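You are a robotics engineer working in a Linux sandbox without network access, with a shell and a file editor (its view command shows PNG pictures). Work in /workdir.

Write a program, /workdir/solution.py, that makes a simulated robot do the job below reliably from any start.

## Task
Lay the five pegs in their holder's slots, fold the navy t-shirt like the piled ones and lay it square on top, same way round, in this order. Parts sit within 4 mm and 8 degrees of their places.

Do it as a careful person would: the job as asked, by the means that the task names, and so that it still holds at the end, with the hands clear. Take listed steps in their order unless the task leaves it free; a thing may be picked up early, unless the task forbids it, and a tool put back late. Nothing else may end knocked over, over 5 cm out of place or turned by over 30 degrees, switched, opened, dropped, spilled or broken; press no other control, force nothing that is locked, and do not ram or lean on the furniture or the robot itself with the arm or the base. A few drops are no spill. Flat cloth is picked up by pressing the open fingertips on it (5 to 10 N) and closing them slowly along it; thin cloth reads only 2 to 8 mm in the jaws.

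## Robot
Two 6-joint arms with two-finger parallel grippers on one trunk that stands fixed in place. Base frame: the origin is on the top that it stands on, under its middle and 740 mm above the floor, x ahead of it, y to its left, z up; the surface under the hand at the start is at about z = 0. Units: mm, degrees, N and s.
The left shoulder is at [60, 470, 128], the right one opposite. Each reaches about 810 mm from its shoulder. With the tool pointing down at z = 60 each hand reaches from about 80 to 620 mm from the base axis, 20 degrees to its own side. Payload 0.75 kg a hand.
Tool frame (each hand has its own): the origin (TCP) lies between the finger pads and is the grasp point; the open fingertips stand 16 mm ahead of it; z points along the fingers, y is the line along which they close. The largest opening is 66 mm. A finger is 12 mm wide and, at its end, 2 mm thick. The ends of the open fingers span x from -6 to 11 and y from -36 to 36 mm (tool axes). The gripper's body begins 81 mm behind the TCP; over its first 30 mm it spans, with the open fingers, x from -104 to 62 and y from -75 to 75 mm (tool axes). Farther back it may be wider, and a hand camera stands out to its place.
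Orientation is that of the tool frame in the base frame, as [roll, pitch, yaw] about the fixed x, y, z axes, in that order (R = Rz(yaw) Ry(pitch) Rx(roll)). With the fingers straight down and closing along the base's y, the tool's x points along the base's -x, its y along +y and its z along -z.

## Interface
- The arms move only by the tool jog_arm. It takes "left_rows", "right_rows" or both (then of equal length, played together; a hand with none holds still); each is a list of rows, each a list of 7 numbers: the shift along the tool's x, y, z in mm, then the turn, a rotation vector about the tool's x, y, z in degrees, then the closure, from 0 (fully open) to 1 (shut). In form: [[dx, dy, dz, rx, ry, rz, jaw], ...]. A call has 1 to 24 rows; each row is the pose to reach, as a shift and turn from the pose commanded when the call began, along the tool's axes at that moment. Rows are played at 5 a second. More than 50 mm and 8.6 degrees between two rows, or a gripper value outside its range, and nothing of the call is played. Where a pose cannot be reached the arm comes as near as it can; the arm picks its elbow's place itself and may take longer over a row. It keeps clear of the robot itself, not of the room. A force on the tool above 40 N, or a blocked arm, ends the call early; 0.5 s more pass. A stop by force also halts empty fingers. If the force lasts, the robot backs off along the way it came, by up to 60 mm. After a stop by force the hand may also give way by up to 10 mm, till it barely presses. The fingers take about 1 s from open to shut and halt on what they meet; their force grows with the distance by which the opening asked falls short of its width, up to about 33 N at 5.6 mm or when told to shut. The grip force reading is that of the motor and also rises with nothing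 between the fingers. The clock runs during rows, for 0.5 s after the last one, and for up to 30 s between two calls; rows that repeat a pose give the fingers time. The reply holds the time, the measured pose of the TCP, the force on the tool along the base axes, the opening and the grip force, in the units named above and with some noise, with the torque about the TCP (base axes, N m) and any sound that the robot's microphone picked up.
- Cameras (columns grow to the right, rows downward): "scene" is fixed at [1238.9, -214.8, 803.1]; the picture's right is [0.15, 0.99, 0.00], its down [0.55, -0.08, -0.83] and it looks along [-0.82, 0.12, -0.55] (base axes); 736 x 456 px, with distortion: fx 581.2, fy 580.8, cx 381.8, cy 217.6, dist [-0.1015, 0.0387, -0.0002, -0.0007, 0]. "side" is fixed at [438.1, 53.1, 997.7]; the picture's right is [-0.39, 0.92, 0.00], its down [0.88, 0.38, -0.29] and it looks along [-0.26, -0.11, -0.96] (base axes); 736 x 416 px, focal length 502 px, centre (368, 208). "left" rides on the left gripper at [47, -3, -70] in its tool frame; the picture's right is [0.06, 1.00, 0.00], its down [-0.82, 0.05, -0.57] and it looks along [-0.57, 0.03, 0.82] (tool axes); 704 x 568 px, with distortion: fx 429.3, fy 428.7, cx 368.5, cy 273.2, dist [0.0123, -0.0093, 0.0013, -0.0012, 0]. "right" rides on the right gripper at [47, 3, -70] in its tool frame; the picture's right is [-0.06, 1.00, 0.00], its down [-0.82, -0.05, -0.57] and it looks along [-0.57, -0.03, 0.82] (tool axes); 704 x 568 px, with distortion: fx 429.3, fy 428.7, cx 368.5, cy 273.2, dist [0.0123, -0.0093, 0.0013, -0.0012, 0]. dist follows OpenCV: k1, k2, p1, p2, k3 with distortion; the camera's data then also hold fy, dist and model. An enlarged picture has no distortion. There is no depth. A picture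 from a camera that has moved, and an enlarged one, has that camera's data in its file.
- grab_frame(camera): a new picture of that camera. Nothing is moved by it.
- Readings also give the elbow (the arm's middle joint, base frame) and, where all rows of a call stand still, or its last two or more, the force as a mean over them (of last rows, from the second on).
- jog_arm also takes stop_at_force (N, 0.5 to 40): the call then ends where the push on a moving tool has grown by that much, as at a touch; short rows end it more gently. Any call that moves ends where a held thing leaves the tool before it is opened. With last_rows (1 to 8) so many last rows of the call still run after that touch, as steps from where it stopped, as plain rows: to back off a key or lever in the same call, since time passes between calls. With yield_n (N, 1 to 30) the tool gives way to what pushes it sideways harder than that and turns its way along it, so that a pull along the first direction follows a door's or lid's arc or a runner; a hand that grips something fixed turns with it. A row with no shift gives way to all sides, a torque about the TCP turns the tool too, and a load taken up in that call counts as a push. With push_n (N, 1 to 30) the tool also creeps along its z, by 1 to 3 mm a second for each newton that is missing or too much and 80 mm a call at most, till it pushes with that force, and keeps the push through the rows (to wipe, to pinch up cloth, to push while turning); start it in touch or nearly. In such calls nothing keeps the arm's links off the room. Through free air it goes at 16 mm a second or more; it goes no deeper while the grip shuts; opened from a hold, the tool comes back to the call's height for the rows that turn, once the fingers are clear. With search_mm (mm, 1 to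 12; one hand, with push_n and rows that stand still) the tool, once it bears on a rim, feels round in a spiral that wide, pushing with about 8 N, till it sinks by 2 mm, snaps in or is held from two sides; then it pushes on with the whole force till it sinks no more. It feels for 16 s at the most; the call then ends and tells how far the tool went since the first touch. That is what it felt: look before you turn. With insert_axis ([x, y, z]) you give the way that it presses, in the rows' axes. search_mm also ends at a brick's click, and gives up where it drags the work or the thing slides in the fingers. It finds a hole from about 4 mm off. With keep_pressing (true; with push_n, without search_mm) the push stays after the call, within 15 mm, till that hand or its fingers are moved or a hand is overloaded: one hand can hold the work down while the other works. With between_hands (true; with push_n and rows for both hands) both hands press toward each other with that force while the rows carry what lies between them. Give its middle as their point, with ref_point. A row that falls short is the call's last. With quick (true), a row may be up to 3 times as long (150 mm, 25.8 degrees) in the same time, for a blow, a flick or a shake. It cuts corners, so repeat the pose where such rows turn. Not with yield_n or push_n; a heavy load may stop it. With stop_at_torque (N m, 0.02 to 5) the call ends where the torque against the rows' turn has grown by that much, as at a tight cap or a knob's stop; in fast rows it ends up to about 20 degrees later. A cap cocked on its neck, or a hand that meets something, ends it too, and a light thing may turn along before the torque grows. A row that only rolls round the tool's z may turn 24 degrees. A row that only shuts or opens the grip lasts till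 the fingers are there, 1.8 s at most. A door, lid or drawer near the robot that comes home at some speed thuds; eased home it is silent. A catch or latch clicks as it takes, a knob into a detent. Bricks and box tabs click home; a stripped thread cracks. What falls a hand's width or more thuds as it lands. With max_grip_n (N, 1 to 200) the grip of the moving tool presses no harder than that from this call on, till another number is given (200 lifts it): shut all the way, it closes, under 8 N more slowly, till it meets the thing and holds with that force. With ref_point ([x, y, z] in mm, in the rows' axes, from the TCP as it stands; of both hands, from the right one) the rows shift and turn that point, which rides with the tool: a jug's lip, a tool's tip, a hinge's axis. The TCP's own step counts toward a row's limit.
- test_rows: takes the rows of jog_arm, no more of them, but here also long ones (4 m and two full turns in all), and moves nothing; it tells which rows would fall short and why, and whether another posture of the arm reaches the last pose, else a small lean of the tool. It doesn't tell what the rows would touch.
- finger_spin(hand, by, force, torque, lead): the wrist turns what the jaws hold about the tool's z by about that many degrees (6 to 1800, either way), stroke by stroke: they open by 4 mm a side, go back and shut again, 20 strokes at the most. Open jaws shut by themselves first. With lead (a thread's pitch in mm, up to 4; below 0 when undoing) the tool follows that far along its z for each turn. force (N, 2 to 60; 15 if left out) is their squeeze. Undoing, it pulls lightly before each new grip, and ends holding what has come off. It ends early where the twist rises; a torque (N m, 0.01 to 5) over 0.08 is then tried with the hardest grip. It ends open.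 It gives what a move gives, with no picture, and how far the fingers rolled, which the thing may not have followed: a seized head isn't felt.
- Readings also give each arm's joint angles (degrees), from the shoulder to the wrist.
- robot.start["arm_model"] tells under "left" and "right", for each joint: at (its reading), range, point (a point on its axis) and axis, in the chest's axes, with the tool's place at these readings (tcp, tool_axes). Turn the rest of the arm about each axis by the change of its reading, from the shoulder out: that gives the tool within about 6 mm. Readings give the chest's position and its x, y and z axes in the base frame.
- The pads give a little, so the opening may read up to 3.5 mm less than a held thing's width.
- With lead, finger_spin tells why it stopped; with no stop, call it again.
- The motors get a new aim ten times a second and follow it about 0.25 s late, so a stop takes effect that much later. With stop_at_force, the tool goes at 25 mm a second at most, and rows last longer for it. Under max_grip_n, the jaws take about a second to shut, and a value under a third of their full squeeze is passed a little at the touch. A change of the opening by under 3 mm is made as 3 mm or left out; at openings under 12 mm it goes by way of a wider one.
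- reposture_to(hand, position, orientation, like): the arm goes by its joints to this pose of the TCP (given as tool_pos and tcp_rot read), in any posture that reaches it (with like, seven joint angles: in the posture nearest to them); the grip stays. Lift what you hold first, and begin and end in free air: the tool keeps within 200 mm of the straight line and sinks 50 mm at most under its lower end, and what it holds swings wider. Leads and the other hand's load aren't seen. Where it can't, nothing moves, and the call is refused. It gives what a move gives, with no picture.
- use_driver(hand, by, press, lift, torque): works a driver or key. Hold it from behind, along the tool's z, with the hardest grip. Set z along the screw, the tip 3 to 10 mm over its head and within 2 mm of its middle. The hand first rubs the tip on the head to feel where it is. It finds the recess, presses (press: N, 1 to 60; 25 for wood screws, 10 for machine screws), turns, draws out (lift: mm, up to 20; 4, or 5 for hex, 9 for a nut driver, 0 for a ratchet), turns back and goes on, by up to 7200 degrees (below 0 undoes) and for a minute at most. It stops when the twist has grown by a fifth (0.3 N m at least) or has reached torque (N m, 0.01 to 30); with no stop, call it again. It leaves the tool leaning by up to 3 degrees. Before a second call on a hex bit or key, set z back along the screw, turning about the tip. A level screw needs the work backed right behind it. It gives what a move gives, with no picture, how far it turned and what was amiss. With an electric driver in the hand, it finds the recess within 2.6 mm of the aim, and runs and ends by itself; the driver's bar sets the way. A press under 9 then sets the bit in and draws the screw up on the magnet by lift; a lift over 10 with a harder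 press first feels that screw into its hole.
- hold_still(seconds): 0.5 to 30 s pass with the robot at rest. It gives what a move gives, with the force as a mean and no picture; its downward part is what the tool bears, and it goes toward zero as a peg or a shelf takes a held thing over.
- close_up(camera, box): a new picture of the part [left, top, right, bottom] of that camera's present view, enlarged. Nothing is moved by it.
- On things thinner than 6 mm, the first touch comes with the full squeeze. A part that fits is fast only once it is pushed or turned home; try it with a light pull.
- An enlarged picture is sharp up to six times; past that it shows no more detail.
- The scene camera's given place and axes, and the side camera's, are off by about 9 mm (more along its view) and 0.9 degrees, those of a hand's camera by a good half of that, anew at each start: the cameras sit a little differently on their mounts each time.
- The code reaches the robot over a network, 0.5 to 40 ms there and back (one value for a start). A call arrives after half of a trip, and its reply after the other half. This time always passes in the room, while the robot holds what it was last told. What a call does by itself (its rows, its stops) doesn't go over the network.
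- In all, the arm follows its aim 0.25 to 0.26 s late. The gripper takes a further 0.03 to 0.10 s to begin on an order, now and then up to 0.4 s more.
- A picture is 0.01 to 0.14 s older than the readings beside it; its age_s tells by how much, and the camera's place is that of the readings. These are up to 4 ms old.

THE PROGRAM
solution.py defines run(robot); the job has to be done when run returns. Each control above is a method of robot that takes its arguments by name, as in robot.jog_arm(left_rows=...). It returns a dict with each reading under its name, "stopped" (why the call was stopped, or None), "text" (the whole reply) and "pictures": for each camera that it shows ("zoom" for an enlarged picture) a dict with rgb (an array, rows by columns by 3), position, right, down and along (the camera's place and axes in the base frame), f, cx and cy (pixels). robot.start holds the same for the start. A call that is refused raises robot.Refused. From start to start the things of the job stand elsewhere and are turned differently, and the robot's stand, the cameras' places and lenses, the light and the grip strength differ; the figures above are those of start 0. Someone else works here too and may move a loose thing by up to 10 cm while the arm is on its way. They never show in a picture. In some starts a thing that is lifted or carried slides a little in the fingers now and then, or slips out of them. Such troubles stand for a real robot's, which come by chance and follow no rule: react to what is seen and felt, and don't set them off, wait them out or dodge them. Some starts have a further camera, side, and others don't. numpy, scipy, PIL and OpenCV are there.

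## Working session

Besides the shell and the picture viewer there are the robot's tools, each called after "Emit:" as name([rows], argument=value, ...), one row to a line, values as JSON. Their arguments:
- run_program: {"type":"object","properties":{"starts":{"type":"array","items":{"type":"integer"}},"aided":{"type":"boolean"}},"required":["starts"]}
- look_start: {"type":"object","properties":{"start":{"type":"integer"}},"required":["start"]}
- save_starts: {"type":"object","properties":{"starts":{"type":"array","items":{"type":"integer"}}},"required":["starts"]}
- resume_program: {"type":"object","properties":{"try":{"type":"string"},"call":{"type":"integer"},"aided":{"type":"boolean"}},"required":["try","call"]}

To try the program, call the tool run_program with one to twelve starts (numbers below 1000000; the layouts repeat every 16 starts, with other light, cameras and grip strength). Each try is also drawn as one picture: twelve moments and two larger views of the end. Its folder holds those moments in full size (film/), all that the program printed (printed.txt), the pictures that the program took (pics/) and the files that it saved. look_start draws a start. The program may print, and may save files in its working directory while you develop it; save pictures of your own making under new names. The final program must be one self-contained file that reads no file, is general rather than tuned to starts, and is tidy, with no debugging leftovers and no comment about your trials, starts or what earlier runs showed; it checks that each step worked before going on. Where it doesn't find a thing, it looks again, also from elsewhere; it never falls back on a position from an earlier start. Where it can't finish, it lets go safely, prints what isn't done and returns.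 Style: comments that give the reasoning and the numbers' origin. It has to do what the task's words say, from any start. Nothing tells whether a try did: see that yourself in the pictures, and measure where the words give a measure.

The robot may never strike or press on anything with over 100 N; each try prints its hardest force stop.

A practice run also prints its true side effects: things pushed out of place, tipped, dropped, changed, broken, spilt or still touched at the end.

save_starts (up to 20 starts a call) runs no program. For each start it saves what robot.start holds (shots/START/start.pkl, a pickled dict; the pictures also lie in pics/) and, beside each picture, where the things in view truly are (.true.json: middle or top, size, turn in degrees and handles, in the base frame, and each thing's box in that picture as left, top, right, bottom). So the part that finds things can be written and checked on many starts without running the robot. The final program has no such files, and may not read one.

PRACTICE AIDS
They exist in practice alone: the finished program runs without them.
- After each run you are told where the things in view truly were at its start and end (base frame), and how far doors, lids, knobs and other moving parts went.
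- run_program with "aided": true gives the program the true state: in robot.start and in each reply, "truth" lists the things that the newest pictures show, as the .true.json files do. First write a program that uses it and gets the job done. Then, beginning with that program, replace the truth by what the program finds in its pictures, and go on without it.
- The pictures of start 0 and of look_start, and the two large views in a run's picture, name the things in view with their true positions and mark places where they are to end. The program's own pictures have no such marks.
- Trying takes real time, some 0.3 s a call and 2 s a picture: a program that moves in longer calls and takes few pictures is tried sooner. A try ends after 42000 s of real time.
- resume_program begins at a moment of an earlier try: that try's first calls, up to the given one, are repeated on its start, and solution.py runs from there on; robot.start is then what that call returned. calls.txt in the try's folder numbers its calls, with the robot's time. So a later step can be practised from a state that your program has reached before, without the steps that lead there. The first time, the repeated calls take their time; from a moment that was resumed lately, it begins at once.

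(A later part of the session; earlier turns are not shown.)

```bash
cd /workdir && cat src/80_shirt.py
```

```text
# --------------------------------------------------------------------- shirt

def cloth_grip(arm, place, yaw, opening, lean=24, z=0.0):
    """The step for a pinch. Leaning fingers raise a thicker ridge than upright ones."""
    for angle in sorted(range(-20, 52, 2), key=lambda angle: abs(angle - lean)):
        if all(arm.reaches(tool_pose(at_height(place, z + above), yaw, angle * toward(yaw)))
               for above in (-8, 40)):
            return step(at_height(place, z), yaw, angle * toward(yaw), opening)
    raise Setback(f"the {arm.name} hand cannot reach the shirt")


def arch(start, end, height, z_end, legs=6):
    """Steps along a half ellipse between two places, which turns a flap of cloth over."""
    turns = np.linspace(0, np.pi, legs + 1)[1:]
    return [step(at_height(start[:2] + (end[:2] - start[:2]) * (1 - np.cos(turn)) / 2,
                           max(height * np.sin(turn), z_end))) for turn in turns]


class ClothHands:
    """Pinching, carrying and letting go of cloth."""

    def __init__(self, cell):
        self.cell, self.hands, self.eyes = cell, cell.hands, cell.eyes

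    def look_from(self, steps, z=4.0):
        """A chart from these hands' cameras; the scene camera fills in what they miss."""
        self.hands.move({arm: [self.cell.rise_step(arm, 90), pose_step, step(rows=2)]
                         for arm, pose_step in steps.items()}, stride=46)
        return Chart([self.eyes.look(name) for name in [arm.name for arm in steps] + ["scene"]], z)

    def survey_step(self, arm, lean=0):
        return step((335, arm.side * 225, 360), -90 * arm.side, (0, -arm.side * lean), FULL_OPENING)

    def survey(self, z=4.0, lean=0):
        """The middle of the table, each side edge of the shirt from the hand that faces it.

        Upright the hands see out to the sleeves; leaning they see all of the midline.
        """
        return self.look_from({arm: self.survey_step(arm, lean) for arm in self.hands.both}, z)

    def come_down(self, grips, high=60):
        """Bring the fingertips from above to where they nearly touch the cloth."""
        def above(arm, height):
            return dict(grips[arm], tip=grips[arm]["tip"] + (0, 0, height))
        self.hands.move({arm: [self.cell.rise_step(arm, high), above(arm, high), above(arm, 16)]
                         for arm in grips}, stride=46)
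        self.hands.move({arm: [above(arm, 7)] for arm in grips})

    def wipe(self, grips, ends):
        """Press the fingertips on the cloth and slide it, till they are at these places."""
        self.come_down(grips)
        rows = max(norm(ends[arm] - arm.tip[:2]) for arm in grips) / 12
        self.hands.press({arm: [step(rows=3), step(at_height(ends[arm], arm.aim["tip"][2]), rows=rows)]
                          for arm in grips}, 5)
        self.hands.move({arm: [step(arm.tip + (0, 0, 70))] for arm in grips})

    def pinch(self, grips, least=1.5):
        """Press the open fingertips on the cloth and close them; True once all hold some.

        One layer reads 2 mm in the jaws, and less than that slips out.
        """
        for high in (60, 30, 30):
            self.come_down(grips, high)
            # Closing by 10 mm a row is slow enough to gather the cloth.
            rows = np.ceil((max(grip["opening"] for grip in grips.values()) - 16) / 10.5)
            self.hands.press({arm: [step(rows=2), step(opening=16, rows=rows)] for arm in grips}, 7)
            self.hands.move({arm: [step(opening=0, rows=2)] for arm in grips})
            log("  pinch", [(arm.name, arm.width, arm.tip, arm.tip[:2] - grip["tip"][:2], round(norm(grip["lean"]))) for arm, grip in grips.items()])  #dev
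            grips = {arm: dict(grip, opening=min(grip["opening"] + 6, 60))
                     for arm, grip in grips.items() if arm.width < least}
            if not grips:
                return True
            self.hands.move({arm: [step(arm.aim["tip"] + (0, 0, 6), opening=grip["opening"], rows=3)]
                             for arm, grip in grips.items()})
        return False

    def take_corner(self, arm, place, way, yaw, z=0.0):
        """Pinch the corner that lies farthest along a heading, from about this yaw.

        place is where to look for it first. Returns how far from it the hand holds the cloth.
        """
        for _ in range(6):
            chart = self.look_from({arm: self.over_corner(arm, place, yaw)}, z + 4)
            expected, place = place, utmost(chart.cloth(), way)
            log("  corner", arm.name, expected, place, truth_shirt())  #dev
            if norm(place - expected) < 60:  # or else it is looked at again from nearer
                self.pinch({arm: cloth_grip(arm, *chart.grip_near(place, yaw, 46), 46, z=z)})
                if self.holds(arm):
                    return norm(arm.tip[:2] - place)
        raise Setback("a corner of the shirt cannot be picked up")

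    def over_corner(self, arm, place, yaw):
        target = place + 25 * toward(yaw)
        for distance in (170, 230, 300):
            pose_step = vantage(arm, target, distance, wrap(yaw - arm.bearing(target)))
            if pose_step:
                return pose_step
        return step(at_height(place, 170), yaw, (0, 0), FULL_OPENING)

    def holds(self, arm):
        return arm.aim["opening"] < 1 and arm.width > 0.6

    def carry(self, paths, stride=40.0, **options):
        """Move with the cloth, and make sure that it comes along."""
        if not (self.hands.move(paths, stride, **options) and all(map(self.holds, paths))):
            raise Setback("the shirt slipped out of the fingers")

    def lay(self, paths, stride=40.0):
        """The same for a path that ends on the table, where a slip does no harm."""
        if not self.hands.move(paths, stride) and any(
                norm(arm.tip - path[-1]["tip"]) > 60 for arm, path in paths.items()):
            raise Setback("the shirt slipped out of the fingers")

    def release(self, *arms, sweep=(0, 0, 0)):
        """Open the fingers, brush the pinched ridge over by sweep, and rise."""
        self.hands.move({arm: [step(opening=30 if any(sweep) else 44, rows=3),
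                               step(arm.aim["tip"] + sweep, rows=3 if any(sweep) else 1),
                               step(arm.aim["tip"] + sweep + (0, 0, 70))] for arm in arms})

    def abreast(self, pose, span, lean, *legs):
        """Paths for both hands, facing each other across a pose's x axis.

        lean is along that axis and toward each other. A leg is x, z and, for a pause, rows.
        """
        return {arm: [step(carry(pose, (x, arm.side * span / 2, z)), yaw_of(pose) - 90 * arm.side,
                           pose[:2, :2] @ (lean[0], -arm.side * lean[1]), rows=max(rows, default=1))
                      for x, z, *rows in legs] for arm in self.hands.both}


class ShirtJob:
    """Spreads the shirt face down midway between the arms, folds it and stacks it.

    Cloth keeps its shape only between two hands, and the pile lies where only the left
    one reaches. So the pile is slid nearer for the stacking, and slid back afterwards.
    """

    HALF_WIDTH, LENGTH = 98.0, 228.0  # a piled shirt has 107 and 244; folds relax outward
    CLEAR = 297.0  # a sleeve reaches 260 mm from the middle
    HEM = 82.0  # of the spread shirt, which just fits between the pole and the table's edge

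    def __init__(self, cell, holder_pose):
        self.cell, self.hands, self.cloth = cell, cell.hands, ClothHands(cell)
        self.left, self.right = cell.left, cell.right
        self.chart = self.cloth.survey()
        table = self.chart.table()
        self.front = Chart.PLACES[table][:, 0].max()
        log("table", self.front, Chart.PLACES[table][:, 1].min())  #dev
        self.pile = Pile(cell, table)
        self.holder = Holder(cell, table, holder_pose)
        self.frame = None  # of the spread shirt, as for SHIRT_OUTLINE
        self.lead = (self.right, -90)  # which hand starts the spreading, at which end of the shirt

    def run(self):
        """True once a look shows the folded shirt square on the pile."""
        for _ in range(12):
            try:
                self.make_room()
                dev_stage(self, "room")  #dev
                self.spread()
                dev_stage(self, "spread")  #dev
                self.fold_sides()
                dev_stage(self, "sides")  #dev
                self.fold_in_half()
                dev_stage(self, "half")  #dev
                self.fetch_pile()
                dev_stage(self, "fetch")  #dev
                self.stack()
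                dev_stage(self, "stack")  #dev
                self.check_stack()
                return True
            except Setback as setback:
                print("Shirt:", setback)
                self.put_down()
                self.chart = self.cloth.survey()
                if dev_stage(self, "bad"): return False  #dev
        return False

    def put_down(self):
        """Trail what is still held onto the middle of the table, each side toward its own arm."""
        holding = [arm for arm in (self.right, self.left) if self.cloth.holds(arm)][:1]
        for arm in self.hands.both:
            if arm not in holding:
                self.cloth.release(arm)
                self.cell.rest(arm)
        for arm in holding:
            self.hands.go(arm, self.cell.rise_step(arm, 200),
                          step((330, -120 * arm.side, 560), -60 * arm.side, (0, 0)),
                          step((330, 170 * arm.side, 70)), stride=46)
            self.cloth.release(arm)

    def make_room(self):
        self.cell.rest(self.left)
        self.holder.slide(lambda corners: corners.imag.max(-1) + self.CLEAR, self.chart.shirt)
        if self.pile.pose is None:
            self.pile.locate()

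    # ---- spreading

    def spread(self):
        """Lay the shirt flat and face down.

        The lowest point of a hanging shirt is a corner. So the hands take it by turns,
        until the shirt has its full length between them.
        """
        (arm, way), self.lead = self.lead, (self.right, -90)
        if norm(utmost(self.chart.cloth(), way) - arm.shoulder[:2]) > 700:
            self.hand_over(self.hands.other(arm), way)
            way = 90 * arm.side
        bites = {arm: self.take_utmost(arm, way)}
        for _ in range(4):
            self.trail(arm)
            arm = self.hands.other(arm)
            bites[arm] = self.cloth.take_corner(arm, np.array([330.0, -10 * arm.side]),
                                                90 * arm.side, -90 * arm.side)
            log("  chord", norm(self.left.tip - self.right.tip))  #dev
            if norm(self.left.tip - self.right.tip) > 395:  # some 430 for a whole diagonal
                break
        self.lay_out(self.find_sleeves(bites))
        if self.lies_face_up():
            self.hand_over(self.left, 90)  # with the sleeves in the other hands it lands face down
            raise Setback("the shirt lies face up")

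    def take_utmost(self, arm, way):
        """Pinch what sticks out farthest along a heading, with the camera clear of the heap."""
        corner = utmost(self.chart.cloth(), way)
        self.cell.rest(self.hands.other(arm))
        yaw = arm.bearing(corner)
        if norm(corner - arm.shoulder[:2]) < 600:
            yaw += np.clip(wrap(way + 180 - yaw), -70, 70)
        on_pile = np.all(np.abs(within(self.pile.pose, corner)) < Pile.HALF + 15)
        return self.cloth.take_corner(arm, corner, way, yaw, Pile.TOP * on_pile)

    def hand_over(self, arm, way):
        """Bring what lies farthest along a heading to the other hand's side."""
        self.take_utmost(arm, way)
        self.cloth.carry({arm: [self.cell.rise_step(arm, 120),
                                step((330, 200 * arm.side, 350), -60 * arm.side, (0, 0)),
                                step((330, 250 * arm.side, 560)), step((330, -150 * arm.side, 50))]},
                         stride=46)
        self.cloth.release(arm)
        self.chart = self.cloth.survey()

    def trail(self, arm):
        """Hang the shirt from one hand and trail it down, its lowest corner toward the other."""
        other, side = self.hands.other(arm), arm.side
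        if self.cloth.holds(other):
            self.cloth.release(other)
            self.cell.rest(other)
        # It hangs some 530 mm long, and its end follows the hand half a second late.
        # That end has to be under way when it touches, or it crumples.
        self.cloth.carry({arm: [
            self.cell.rise_step(arm, 120), step((330, -60 * side, 350), -60 * side, (0, 0)),
            step((330, -120 * side, 600)), step(rows=5), step((330, 0, 550), rows=4),
            step((330, 335 * side, 330), lean=(0, -50 * side), rows=11)]}, stride=46)
        self.pile.cover = None

        def in_the_way(corners):
            return self.CLEAR - corners.imag.min(-1)
        if arm is self.right and in_the_way(self.pile.corners(*Slider.numbers(self.pile.pose))) > 12:
            self.pile.slide(in_the_way, Chart([self.cell.eyes.look("scene")]).shirt)

    def find_sleeves(self, bites, done=()):
        """Regrip until the shirt hangs by both sleeves. Returns the span of the hands.

        Held by a sleeve and the opposite hem corner and laid toward the robot, the shirt
        shows its other sleeve, always with the same face up. Each hand takes its sleeve in
        that way; then neither sleeve is twisted, and the collar hangs on the far side.
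        """
        for _ in range(6):
            span = np.clip(528 - sum(bites.values()), 430, 485)  # 528 from cuff to cuff
            log("  span", span, bites.values())  #dev
            free = self.hang_between(span)
            if free:
                self.lay(span + 25, (480, 400), (480, 380, 4), (170, 50))  # the diagonal is longer
                self.check_unrolled()
                corner, done = (np.array([460.0, 120 * free.side]), 35, -115), {*done, free}
            else:
                free = next((arm for arm in self.hands.both if arm not in done), None)
                if not free:
                    return span
                self.lay(span, (190, 385), (240, 340), (470, 150), (480, 50))
                corner = (np.array([210.0, 165 * free.side]), 135, -90)
            self.cloth.release(free)
            place, way, yaw = corner
            bites[free] = self.cloth.take_corner(free, place, way * free.side, yaw * free.side)
        raise Setback("the shirt's sleeves are not to be found")

    def check_unrolled(self):
        """A shirt that is wound round the line between the hands lands short of x = 460.

        No regrip along that line unwinds it, but hanging by its loose end does. A sleeve
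        lands on its own hand's side, and a hem corner a little across the middle.
        """
        x, y = utmost(Chart([self.cell.eyes.look("scene")]).cloth(), 0)
        log("  loose end", x, y, truth_shirt())  #dev
        if x < 420:
            self.cloth.release(*self.hands.both)
            self.lead = (self.left if (y > 0) == (abs(y) > 100) else self.right, 0)
            raise Setback("the shirt hangs rolled up")

    def lay(self, span, *legs):
        """Carry the shirt between the hands, midway between the arms."""
        self.cloth.carry(self.cloth.abreast(np.eye(4), span, (0, 30), *legs), stride=43)

    def hang_between(self, span):
        """Stretch the shirt between the hands. Returns the hand that has a hem corner, if any."""
        x, z = 250, 420  # the hem hangs 370 mm below the sleeves
        self.cloth.carry({arm: [step(arm.tip + (0, 0, 40))] for arm in self.hands.both})
        self.lay(span, (x + 40, z), (x, z), (x, z, 2))
        # From both sleeves it is 340 mm wide down to the hem, and seems less while it swings.
        # From a diagonal it tapers toward the free sleeve, on the side of the hem corner.
        for _ in range(2):
            self.lay(span, (x, z, 2))
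            places = Chart([self.cell.eyes.look("scene")], 0, frame((x, 0, 0), (0, -90, 0))).cloth()
            heights = places[:, 0] - places[:, 0].min()
            width = np.mean([(heights == height).sum() for height in (40, 50, 60)]) * Chart.CELL
            log("HANG", round(width), utmost(places, 180), truth_shirt())  #dev
            if width > 270:
                return None
            if width < 230:
                break
        return self.left if places[heights < 30, 1].mean() > 0 else self.right

    def lay_out(self, span):
        """Lay the shirt away from the robot, hem first, and draw it smooth from both ends.

        The collar hangs 130 mm below the hands. They go no farther once it touches, or it
        would be overrun; that leaves a pleat across the chest.
        """
        cuffs = 365
        self.lay(span, (72, 420), (72, 420, 3), (72, 372), (112, 330), (380, 135), (cuffs, 25))
        self.cloth.release(*self.hands.both)
        self.chart, self.frame = self.cloth.survey(), np.eye(4)
        log("LAID", truth_shirt())  #dev
        self.draw_by_shoulders(cuffs)
        self.chart = self.cloth.survey()
        log("DRAWN", truth_shirt())  #dev
        self.draw_by_hem()
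        self.frame = flat((self.HEM + 485, 0), 0)
        self.check(SHIRT_OUTLINE, 0, "the shirt does not lie flat")

    def draw_by_shoulders(self, cuffs):
        """Just beyond the table's edge, a collar that is tucked under falls out.

        The cuffs have to stay 35 mm short of that edge, lest the whole shirt slide off.
        """
        held = self.take({arm: self.border(np.array([300.0, 85 * arm.side]), 0) + (-9, 6 * arm.side)
                          for arm in self.hands.both}, (-90, 90), 36, lean=30)
        end = self.front + min(10, *(x - cuffs - 35 for x, _ in held.values()))
        self.cloth.lay({arm: [step((x + 25, y, 50)), step((end, y + 3 * arm.side, 65)), step(rows=2),
                              step((end, y + 3 * arm.side, 16))]
                        for arm, (x, y) in held.items()}, stride=28)
        self.cloth.release(*self.hands.both)

    def draw_by_hem(self):
        """Slide the shirt back onto the table, square and midway between the arms."""
        corners = self.end_grips(300, 22, 24)
        span = norm(corners[self.left] - corners[self.right]) + 16  # leaning fingers drift inward
        self.cloth.wipe({arm: cloth_grip(arm, place, -90 * arm.side, 16, 20)
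                         for arm, place in corners.items()},
                        {arm: np.array([self.HEM + 18, arm.side * span / 2]) for arm in corners})

    def lies_face_up(self):
        """The edge of the front neckline shows as a dark line from beyond the collar."""
        collar = self.frame @ frame((0, 0, 3))
        darkness = []
        for arm in self.hands.both:
            pose_step = vantage(arm, placed(collar, (-30, 0)), 200, -80 * arm.side)
            view = self.cell.view_from(arm, pose_step or self.cloth.survey_step(arm, 11))
            darkness.append(neckline(view, collar))
            log("FACE", arm.name, view.pose[:3, 3], darkness[-1])  #dev
            self.hands.go(arm, self.cloth.survey_step(arm), stride=46)
        return np.mean(darkness) > 0.05

    def check(self, outline, lean, complaint):
        """Find the shirt's frame anew; nine tenths of its edge have to fit this outline."""
        self.chart = self.cloth.survey(6 if lean else 4, lean)
        edge = self.chart.edge(self.chart.shirt, self.chart.known)
        if len(edge) < 80:
            raise Setback("the shirt is not to be seen")
        self.frame, misses = fit_outline(edge, outline, [self.frame])
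        log("CHECK", self.frame[:2, 3], round(yaw_of(self.frame), 1), np.percentile(misses, [50, 80, 90, 100]), truth_shirt())  #dev
        if np.percentile(misses, 90) > 20:
            raise Setback(complaint)

    # ---- folding; places are in the shirt's frame

    def border(self, place, way):
        """Where the cloth ends, going from a place along a heading."""
        places = within(self.frame @ flat(place, way), self.chart.cloth())
        along = places[np.abs(places[:, 1]) < 4, 0]
        return place + along.max(initial=0) * toward(way)

    def take(self, places, yaws, opening, lean=24, z=0.0, least=1.5):
        """Pinch at each hand's place. Returns the places at which they have the cloth."""
        grips = {arm: cloth_grip(arm, placed(self.frame, place), yaw_of(self.frame) + yaw,
                                 opening, lean, z) for (arm, place), yaw in zip(places.items(), yaws)}
        if not self.cloth.pinch(grips, least):
            raise Setback("the shirt's edge cannot be picked up")
        return {arm: within(self.frame, arm.tip) for arm in places}

    def turn_in(self, arm, edge, flat_edge, yaw, bite, height, z_end, sweep):
        """Turn a side edge over, so that the fold runs at a piled shirt's half width.

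        It goes to the mirror image of flat_edge. One finger comes down 9 mm outside the edge
        and the other bite inside it; they slide some 6 mm forward as they press.
        """
        side = arm.side
        self.take({arm: edge - (0, side * (bite - 9) / 2) - 6 * toward(yaw)}, [yaw], bite + 9,
                  least=0.8)
        end = placed(self.frame, flat_edge * (1, -1) + (0, side * (2 * self.HALF_WIDTH + bite)))
        self.cloth.lay({arm: arch(arm.tip, end, height, z_end)}, stride=28)
        self.cloth.release(arm, sweep=-side * sweep * self.frame[:3, 1])
        self.hands.go(arm, self.cloth.survey_step(arm), stride=46)

    def cuffs(self):
        places = within(self.frame, self.chart.cloth())
        return {arm: utmost(places, 80 * arm.side) - (7, 0) for arm in self.hands.both}

    def fold_sides(self):
        """The hem corners go first, since a sleeve that is turned in curls its hem corner."""
        flat_cuffs = self.cuffs()
        hem = self.border(np.array([-400.0, 0]), 180)[0]
        for arm in self.hands.both:
            edge = self.border(np.array([hem + 24, 0]), 90 * arm.side) - (10, 0)
            log("  hem corner", edge)  #dev
            # Going 16 mm toward the collar spares the side seam from dragging the sleeve.
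            self.turn_in(arm, edge, edge + (16, 0), 180, 26, 70, 14, 36)
        self.chart = self.cloth.survey()
        cuffs = self.cuffs()
        log("  cuffs", flat_cuffs.values(), cuffs.values(), truth_shirt())  #dev
        for arm, z_end, sweep in ((self.right, 14, 36), (self.left, 22, 30)):
            self.turn_in(arm, cuffs[arm], flat_cuffs[arm], 0, 34, 105, z_end, sweep)
        self.check(self.folded(473), 11, "the shirt's sides are not folded straight")

    def end_grips(self, x, from_end, from_side):
        """Places in both corners of the end that lies toward the robot from x."""
        ends = {arm: self.border(np.array([x, 70.0 * arm.side]), 180) for arm in self.hands.both}
        return {arm: self.border(end + (25, 0), 90 * arm.side) - (25 - from_end, from_side * arm.side)
                for arm, end in ends.items()}

    def fold_in_half(self):
        """Lay the hem over onto the collar.

        The pinch curls the hem back. Kept taut both ways and let go in the air, the curl
        springs open, and reaches 45 mm beyond the fingers.
        """
        held = self.take(self.end_grips(-400, 10, 8), (-90, 90), 40, lean=28)
        log("  held", held.values())  #dev
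        start, span = np.mean(list(held.values()), axis=0), norm(self.left.tip - self.right.tip)
        legs = [leg["tip"][::2] for leg in arch(start, np.array([-27.0, 0]), 215, 32, 8)]
        self.cloth.lay(self.cloth.abreast(self.frame, span + 20, (-20, 42), *legs), stride=35)
        self.cloth.release(*self.hands.both, sweep=20 * self.frame[:3, 0])
        self.check(self.folded(self.LENGTH), 11, "the shirt is not folded square")

    def folded(self, length):
        """The shirt's outline with its sides turned in; it tapers a little toward the hem."""
        width = self.HALF_WIDTH + 6
        return mirrored([(-10, 20), (0, 56), (-25, width), (-length, width - length / 25)])

    # ---- stacking

    def out_of_reach(self, corners):
        """By how much a pile with these corners misses a place where both hands can work."""
        near, far = corners[..., 2], corners[..., 3]
        misses = (abs(far - number(self.right.shoulder)) - 735,  # the right arm's reach, leaning
                  175 - near.real,  # room for the right hand beside the pole
                  3 * (np.abs(np.angle(far - near, deg=True) + 8) - 15))
        return sum(np.maximum(miss, 0) for miss in misses)

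    def fetch_pile(self):
        self.cell.rest(self.right)
        if self.pile.slide(self.out_of_reach, self.chart.shirt) > 40:
            raise Setback("the pile cannot be brought within reach of both hands")
        self.check(self.folded(self.LENGTH), 11, "the shirt is not folded square")

    def stack(self):
        """Lift the packet by its fold and lay it collar first on the pile, which turns it over."""
        grips = self.end_grips(-150, 12, 14)
        held = self.take(grips, (-90, 90), 46, lean=20, z=3, least=3)
        middle, span = np.mean(list(held.values()), axis=0), norm(self.left.tip - self.right.tip) + 16
        length = 12 - np.mean([x for x, _ in grips.values()])
        log("  held", held.values(), length, span)  #dev
        # Going toward the collar as it rises peels the packet off the table.
        lift = self.cloth.abreast(self.frame @ flat(middle, 0), span, (0, 20),
                                  (25, 90), (90, 200), (110, 280), (60, 320))
        # Legs from the collar's place, as shares of what hangs below the fingers. They follow
        # the curve of a chain that is as taut as the friction of its laid part allows.
        collar = self.pile.pose @ flat((-length / 2, middle[1]), 0, Pile.TOP)
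        shares = np.array([(-0.07, 1.2), (-0.07, 1.03), (0.13, 0.92), (0.38, 0.76), (0.62, 0.55),
                           (0.84, 0.31), (0.95, 0.16)])
        above, *legs = shares * (length - 18)
        hang = self.cloth.abreast(collar, span, (0, 20), above, (*above, 3))
        self.cloth.carry({arm: lift[arm] + hang[arm] for arm in held}, stride=35)
        dev_snap("scene")  #dev
        self.cloth.lay(self.cloth.abreast(collar, span, (-25, 30), *legs), stride=28)
        dev_zoom((*self.pile.pose[:2, 3], 50))  #dev
        self.cloth.release(*self.hands.both, sweep=20 * collar[:3, 0])

    def check_stack(self):
        """The task allows 25 mm in size and at the edges, and 15 mm for what sticks out."""
        self.cell.rest(self.right)
        edge = self.pile.learn_cover()
        # With the corners of its collar a piled shirt reaches 9 mm farther than its outline.
        misses = np.array([edge.min(0), edge.max(0)]) - np.outer((-1, 1), Pile.HALF) + (9, 0)
        sticks_out = max(bulge(edge, way) for way in (0, 90, -90))
        log("STACK", misses.ravel(), misses[1] - misses[0], sticks_out, truth_shirt(), truth_of(self.pile), truth_box())  #dev
        dev_zoom((*self.pile.pose[:2, 3], 50))  #dev
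        if max(np.abs(misses).max(), np.abs(misses[1] - misses[0]).max()) > 25 or sticks_out > 15:
            raise Setback("the shirt does not lie square on the pile")

    def tidy(self):
        """Slide back what was slid aside. Returns the names of what is not back."""
        missing = []
        for slider in (self.pile, self.holder):
            self.cell.rest(self.hands.other(slider.arm))
            if not slider.slide_home():
                missing.append(slider.NAME)
        return missing
```

```bash
cd /workdir && cat src/10_geometry.py src/20_arm.py
```

```text
"""Lay five pegs in their holder, fold the navy t-shirt and lay it on the pile.

Lengths are in mm and angles in degrees, in the base frame unless said otherwise.
A pose is a 4 x 4 matrix. The table top is z = 0.
"""
import itertools
from functools import cached_property

import cv2
import numpy as np
from scipy.ndimage import map_coordinates
from scipy.optimize import least_squares
from scipy.spatial.transform import Rotation


class Setback(Exception):
    """A step did not work out. The caller looks again and starts the step anew."""


# ------------------------------------------------------------------ geometry

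def frame(position=(0, 0, 0), turn=(0, 0, 0)):
    """The pose with this origin and this rotation vector."""
    pose = np.eye(4)
    pose[:3, :3] = cv2.Rodrigues(np.radians(np.asarray(turn, float)))[0]
    pose[:3, 3] = position
    return pose


def flat(place, yaw, z=0.0):
    """The pose of a thing that lies level."""
    return frame((place[0], place[1], z), (0, 0, yaw))


def nudged(pose, change):
    """The pose shifted and turned along its own axes (three numbers each)."""
    return pose @ frame(change[:3], change[3:6])


def inverse(pose):
    return np.linalg.inv(pose)


def carry(pose, points):
    """Points given in a pose's own axes, as seen from outside it."""
    return np.asarray(points, float) @ pose[:3, :3].T + pose[:3, 3]


def turn_of(pose):
    return np.degrees(cv2.Rodrigues(np.ascontiguousarray(pose[:3, :3]))[0].ravel())


def norm(vector):
    return float(np.linalg.norm(vector))


def heading(vector):
    return float(np.degrees(np.arctan2(vector[1], vector[0])))


def toward(angle):
    """The level unit vector with this heading."""
    return np.array([np.cos(np.radians(angle)), np.sin(np.radians(angle))])


def yaw_of(pose):
    return heading(pose[:2, 0])


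def wrap(angle, period=360):
    return (angle + period / 2) % period - period / 2


def at_height(places, z):
    """Places on the table (the last axis holds x and y) raised to a height."""
    places = np.asarray(places, float)[..., :2]
    return np.concatenate([places, np.full(places.shape[:-1] + (1,), float(z))], -1)


def within(pose, places):
    """Places on the table in the own axes of a level pose."""
    return carry(inverse(pose), at_height(places, 0))[..., :2]


def placed(pose, places):
    """Places given in the own axes of a level pose, on the table."""
    return carry(pose, at_height(places, 0))[..., :2]


# ---------------------------------------------------------------------- arms

# From robot.start["arm_model"]: with all joints at zero an arm stands straight up.
SHOULDERS = {"left": np.array([60.0, 470, 128]), "right": np.array([60.0, -470, 128])}
UPPER_ARM, FOREARM, HAND = 305.9, 300.0, 199.7
JOINT_AXES = np.eye(3)[[2, 1, 1, 2, 1, 2]]
LINKS = (0, 0, UPPER_ARM, FOREARM, 0, 0)
# The joints' ranges less some 5 degrees; the elbow stays 18 degrees short of straight.
JOINT_LOW = np.array([-170, -85, 18, -170, -100, -170])
JOINT_HIGH = np.array([170, 77, 160, 170, 121, 170])
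# Rough masses (kg) and their centres on the upper arm, the forearm and the hand.
MASSES = ((1, 0.8, (0, 0, 153)), (2, 0.8, (0, 0, 150)), (5, 0.9, (-15, 0, 70)))
# The soft joints rest this far below their command per N m of that weight,
# and friction keeps them this far behind it (degrees, from command less reading).
DROOP = np.array([0, 0.12, 0.16, 0.5, 0.5, 0])
FRICTION = np.array([0.3, 0.55, 0.6, 0.22, 0.24, 0.33])

TIP = np.array([3.3, 0, 16])  # between the fingertips, in the tool frame
FULL_OPENING = 66.0
FINGERS_DOWN = frame(turn=(0, 180, 0))


def joint_frames(joints):
    """Each joint's pose about the shoulder."""
    steps = (frame((0, 0, link), axis * angle)
             for link, axis, angle in zip(LINKS, JOINT_AXES, joints))
    return list(itertools.accumulate(steps, np.matmul))


def weight_torques(joints):
    """What the arm's own weight puts on each joint, in N m."""
    frames = np.array(joint_frames(joints))
    axes = np.einsum("jab,jb->ja", frames[:, :3, :3], JOINT_AXES)
    torques = np.zeros(6)
    for link, mass, centre in MASSES:
        lever = carry(frames[link], centre) - frames[:, :3, 3]
        moment = 9.8e-3 * mass * (lever[:, 0] * axes[:, 1] - lever[:, 1] * axes[:, 0])
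        torques[:link + 1] += moment[:link + 1]
    return torques


def tool_pose(tip, yaw, lean):
    """Fingers down with the camera behind them as seen along yaw, then leaned.

    lean is a level vector: the way the fingers point, as long as the angle.
    """
    return (frame(tip, (lean[1], -lean[0], 0)) @ frame(turn=(0, 0, yaw))
            @ FINGERS_DOWN @ frame(-TIP))


class Arm:
    """One arm: its kinematics, the errors of its readings and where it was sent."""

    # The errors of the readings, with their likely sizes: the joints' zeros, the
    # joints' give per N m, the place of the shoulder, and the camera's mount.
    ERROR_SIZES = np.array([1.5, 1.5, 1.5, 3, 3, 3] + [0.001, 0.15, 0.2, 1, 1.5, 0.001]
                           + [3, 3, 1.5] + [5, 5, 5, 0.4, 0.4, 0.4])

    def __init__(self, name, start):
        self.name = name
        self.side = 1 if name == "left" else -1
        self.shoulder = SHOULDERS[name]
        self.errors = np.zeros(len(self.ERROR_SIZES))
        self.joints = np.zeros(6)
        # What is added to the joints' commands: always, and in the way that each is going.
        self.trim, self.friction, self.going = np.zeros(6), FRICTION.copy(), np.zeros(6)
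        self.take(start)
        self.mount = inverse(self.read) @ picture_pose(start["pictures"][name])
        self.command = self.read
        self.aim = dict(tip=self.tip, yaw=0.0, lean=np.zeros(2), opening=FULL_OPENING)

    def take(self, reply):
        """Keep this arm's readings from a reply."""
        self.read = frame(reply[self.name + "_tool_pos"])
        self.read[:3, :3] = Rotation.from_euler(
            "xyz", reply[self.name + "_tcp_rot"], degrees=True).as_matrix()
        self.joints = self.joints_for(self.read)
        self.width = reply[self.name + "_grip_width"]
        self.force = np.array(reply[self.name + "_ft_force"], float)

    def forward(self, joints):
        return frame(self.shoulder) @ joint_frames(joints)[-1] @ frame((0, 0, HAND))

    def joints_for(self, pose):
        """Inverse kinematics, elbow up. Beyond its reach the elbow comes out straight."""
        wrist = pose[:3, 3] - HAND * pose[:3, 2] - self.shoulder
        cosine = (wrist @ wrist - UPPER_ARM ** 2 - FOREARM ** 2) / (2 * UPPER_ARM * FOREARM)
        elbow = np.degrees(np.arccos(np.clip(cosine, -1, 1)))
        waist = heading(wrist)
        pitch = (heading((wrist[2], norm(wrist[:2])))
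                 - heading(FOREARM * toward(elbow) + (UPPER_ARM, 0)))
        rest = inverse(frame(turn=(0, 0, waist)) @ frame(turn=(0, pitch + elbow, 0))) @ pose
        twist, bend = heading(rest[:2, 2]), np.degrees(np.arccos(np.clip(rest[2, 2], -1, 1)))
        roll = heading((-rest[2, 0], rest[2, 1]))
        if abs(twist) > 120:  # the same pose with the wrist bent upward
            twist, bend, roll = wrap(twist + 180), -bend, wrap(roll + 180)
        return np.array([waist, pitch, elbow, twist, bend, roll])

    def true_pose(self, joints, torques, errors):
        """Where the tool really is at these readings."""
        return frame(errors[12:15]) @ self.forward(joints + errors[:6] + errors[6:12] * torques)

    def readings_for(self, pose):
        """The readings at which the tool really has this pose."""
        joints = self.joints_for(frame(-self.errors[12:15]) @ pose)
        return joints - self.errors[:6] - self.errors[6:12] * weight_torques(joints)

    @property
    def pose(self):
        return self.true_pose(self.joints, weight_torques(self.joints), self.errors)

    @property
    def tip(self):
        return carry(self.pose, TIP)

    def bearing(self, place):
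        return heading(np.asarray(place)[:2] - self.shoulder[:2])

    def reaches(self, pose):
        joints = self.joints_for(pose)
        read = joints - self.errors[:6]
        return joints[2] > JOINT_LOW[2] and all((JOINT_LOW - 3 < read) & (read < JOINT_HIGH))

    def lean_needed(self, tip, yaw, lean=(0, 0)):
        """The lean, with as much added away from the shoulder as the reach asks for."""
        outward = toward(self.bearing(tip))
        for extra in range(125):
            leaned = np.asarray(lean, float) + extra * outward
            joints = self.joints_for(tool_pose(tip, yaw, leaned))
            if (joints[2] > JOINT_LOW[2] and joints[1] < JOINT_HIGH[1]
                    and joints[4] - self.errors[4] < JOINT_HIGH[4]):
                return leaned
        raise Setback(f"the {self.name} hand cannot reach {np.round(tip)}")

    def pose_for(self, aim):
        return tool_pose(aim["tip"], aim["yaw"],
                         self.lean_needed(aim["tip"], aim["yaw"], aim["lean"]))

    def commands_for(self, aims):
        """Poses to command so that the tool follows the aims despite droop and friction."""
        before, poses = self.joints, []
        for aim in aims:
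            joints = self.readings_for(self.pose_for(aim))
            self.going = np.tanh(wrap(joints - before) / 0.15)
            poses.append(self.forward(joints + self.friction * self.going + self.trim
                                      - DROOP * weight_torques(joints)))
            before = joints
        return poses

    def miss(self):
        """How far the readings put the fingertips from their aim."""
        return self.tip - self.aim["tip"]


def step(tip=None, yaw=None, lean=None, opening=None, rows=None):
    """One leg of a hand's path. What is left out stays; rows makes the leg last longer."""
    given = dict(tip=tip, yaw=yaw, lean=lean, opening=opening, rows=rows)
    return {key: np.asarray(value, float) for key, value in given.items() if value is not None}


def step_to(tool):
    """The step that gives the tool this pose."""
    tilt = np.degrees(np.arccos(np.clip(-tool[2, 2], -1, 1)))
    lean = tilt * toward(heading(tool[:2, 2]))
    upright = frame(turn=(-lean[1], lean[0], 0)) @ tool
    return step(carry(tool, TIP), yaw_of(upright) + 180, lean)


class Hands:
    """Moves one arm or both along paths of the fingertips."""

    # jog_arm allows 24 rows, and 50 mm and 8.6 degrees from one row to the next.
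    ROWS, SHIFT, TURN = 24, 49.0, 8.4

    def __init__(self, robot):
        self.robot = robot
        self.left, self.right = Arm("left", robot.start), Arm("right", robot.start)
        self.both = (self.left, self.right)

    def take(self, reply):
        for arm in self.both:
            arm.take(reply)
        self.clock = reply["clock"]  #dev

    def other(self, arm):
        return self.right if arm is self.left else self.left

    def anchor(self, arm):
        """Rows count from a command that no reading tells; reposture_to makes it known."""
        pose = arm.commands_for([arm.aim])[0]
        angles = Rotation.from_matrix(pose[:3, :3]).as_euler("xyz", degrees=True)
        now = self.robot.hold_still(seconds=0.5)[arm.name + "_joint angles"]
        try:
            self.take(self.robot.reposture_to(hand=arm.name, position=pose[:3, 3].tolist(),
                                              orientation=angles.tolist(), like=list(now)))
            arm.command = pose
        except self.robot.Refused:
            log("anchor refused")  #dev
            pass

    def move(self, paths, stride=40.0, **options):
        """Play each arm's list of steps, leg by leg in time with the other's.

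        stride is the fingertips' way per row, at five rows a second.
        Returns False if the robot ended the move early.
        """
        aims = self._sample(paths, stride)
        poses = {arm: arm.commands_for(aims[arm]) for arm in paths}
        rows = list(self._within_limits(aims, poses))
        for first in range(0, len(rows), self.ROWS):
            if not self._play(rows[first:first + self.ROWS], options):
                return False
        return True

    def go(self, arm, *steps, **options):
        return self.move({arm: steps}, **options)

    def press(self, paths, force):
        """Play the steps while the tools, which lean alike, push down with this force."""
        down = np.mean([-arm.command[2, :3] for arm in paths], axis=0)
        self.move(paths, push_n=force, insert_axis=down.tolist())
        for arm in paths:  # the robot has moved its command by itself, to near the reading
            arm.command = arm.forward(arm.joints)
            arm.aim = dict(arm.aim, tip=arm.tip)

    def settle(self, arm, tolerance, tries=4, axes=None):
        """Work off what friction and droop have left. Only for a tool in free air.

        With axes the tolerance holds along them, and three times as much otherwise.
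        """
        for _ in range(tries):
            miss = arm.miss()
            if max(norm(miss) / 3, norm(miss if axes is None else axes @ miss)) < tolerance:
                break
            left_over = wrap(arm.readings_for(arm.pose_for(arm.aim)) - arm.joints)
            arm.trim = np.clip(arm.trim + 0.3 * left_over, -1.2, 1.2)
            arm.friction = np.clip(arm.friction + 0.3 * left_over * arm.going, 0, 2 * FRICTION)
            self.go(arm, step())

    def _sample(self, paths, stride):
        aims = {arm: [arm.aim] for arm in paths}
        for legs in itertools.zip_longest(*paths.values(), fillvalue={}):
            ends, count = {}, 1
            for arm, leg in zip(paths, legs):
                start = aims[arm][-1]
                end = ends[arm] = {key: leg.get(key, start[key]) for key in start}
                # The wrist rolls half a turn to either side of the arm's own bearing.
                bearing = arm.bearing(end["tip"])
                end["yaw"] = bearing + wrap(end["yaw"] - bearing)
                swing = np.hypot(end["yaw"] - start["yaw"], norm(end["lean"] - start["lean"]))
                count = max(count, norm(end["tip"] - start["tip"]) / stride, swing / 7.2,
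                            leg.get("rows", 1))
            count = int(np.ceil(count))
            for arm, end in ends.items():
                start = aims[arm][-1]
                aims[arm] += [{key: start[key] + (end[key] - start[key]) * row / count
                               for key in start} for row in range(1, count + 1)]
        return {arm: path[1:] for arm, path in aims.items()}

    def _within_limits(self, aims, poses):
        """Yield rows as {arm: (pose, aim)}, split where one would be too long."""
        last = {arm: arm.command for arm in aims}
        for row in range(len(next(iter(aims.values())))):
            changes = {}
            for arm in aims:
                change = inverse(last[arm]) @ poses[arm][row]
                changes[arm] = np.r_[change[:3, 3], turn_of(change)]
            parts = 1 + int(max(max(norm(change[:3]) / self.SHIFT, norm(change[3:]) / self.TURN)
                                for change in changes.values()))
            for part in range(1, parts + 1):
                yield {arm: (nudged(last[arm], changes[arm] * part / parts), aims[arm][row])
                       for arm in aims}
            last = {arm: poses[arm][row] for arm in aims}

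    def _play(self, rows, options):
        arguments = {}
        for arm in rows[0]:
            changes = [(inverse(arm.command) @ row[arm][0], row[arm][1]) for row in rows]
            arguments[arm.name + "_rows"] = [
                [*change[:3, 3].tolist(), *turn_of(change).tolist(),
                 float(np.clip(1 - aim["opening"] / FULL_OPENING, 0, 1))]
                for change, aim in changes]
        reply = self.robot.jog_arm(**arguments, **options)
        self.take(reply)
        for arm in rows[0]:
            arm.command, arm.aim = rows[-1][arm]
            log_move(arm, reply, len(rows))  #dev
            # After a stop or a shortfall the robot counts on from where the tool is.
            if reply["stopped"] or f"{arm.name} hand out of reach" in reply["text"]:
                arm.command = arm.forward(arm.joints)
            if reply["stopped"]:
                nearest = min((row[arm][1] for row in rows),
                              key=lambda aim: norm(aim["tip"] - arm.tip))
                arm.aim = dict(nearest, tip=arm.tip)
        return not reply["stopped"]
```

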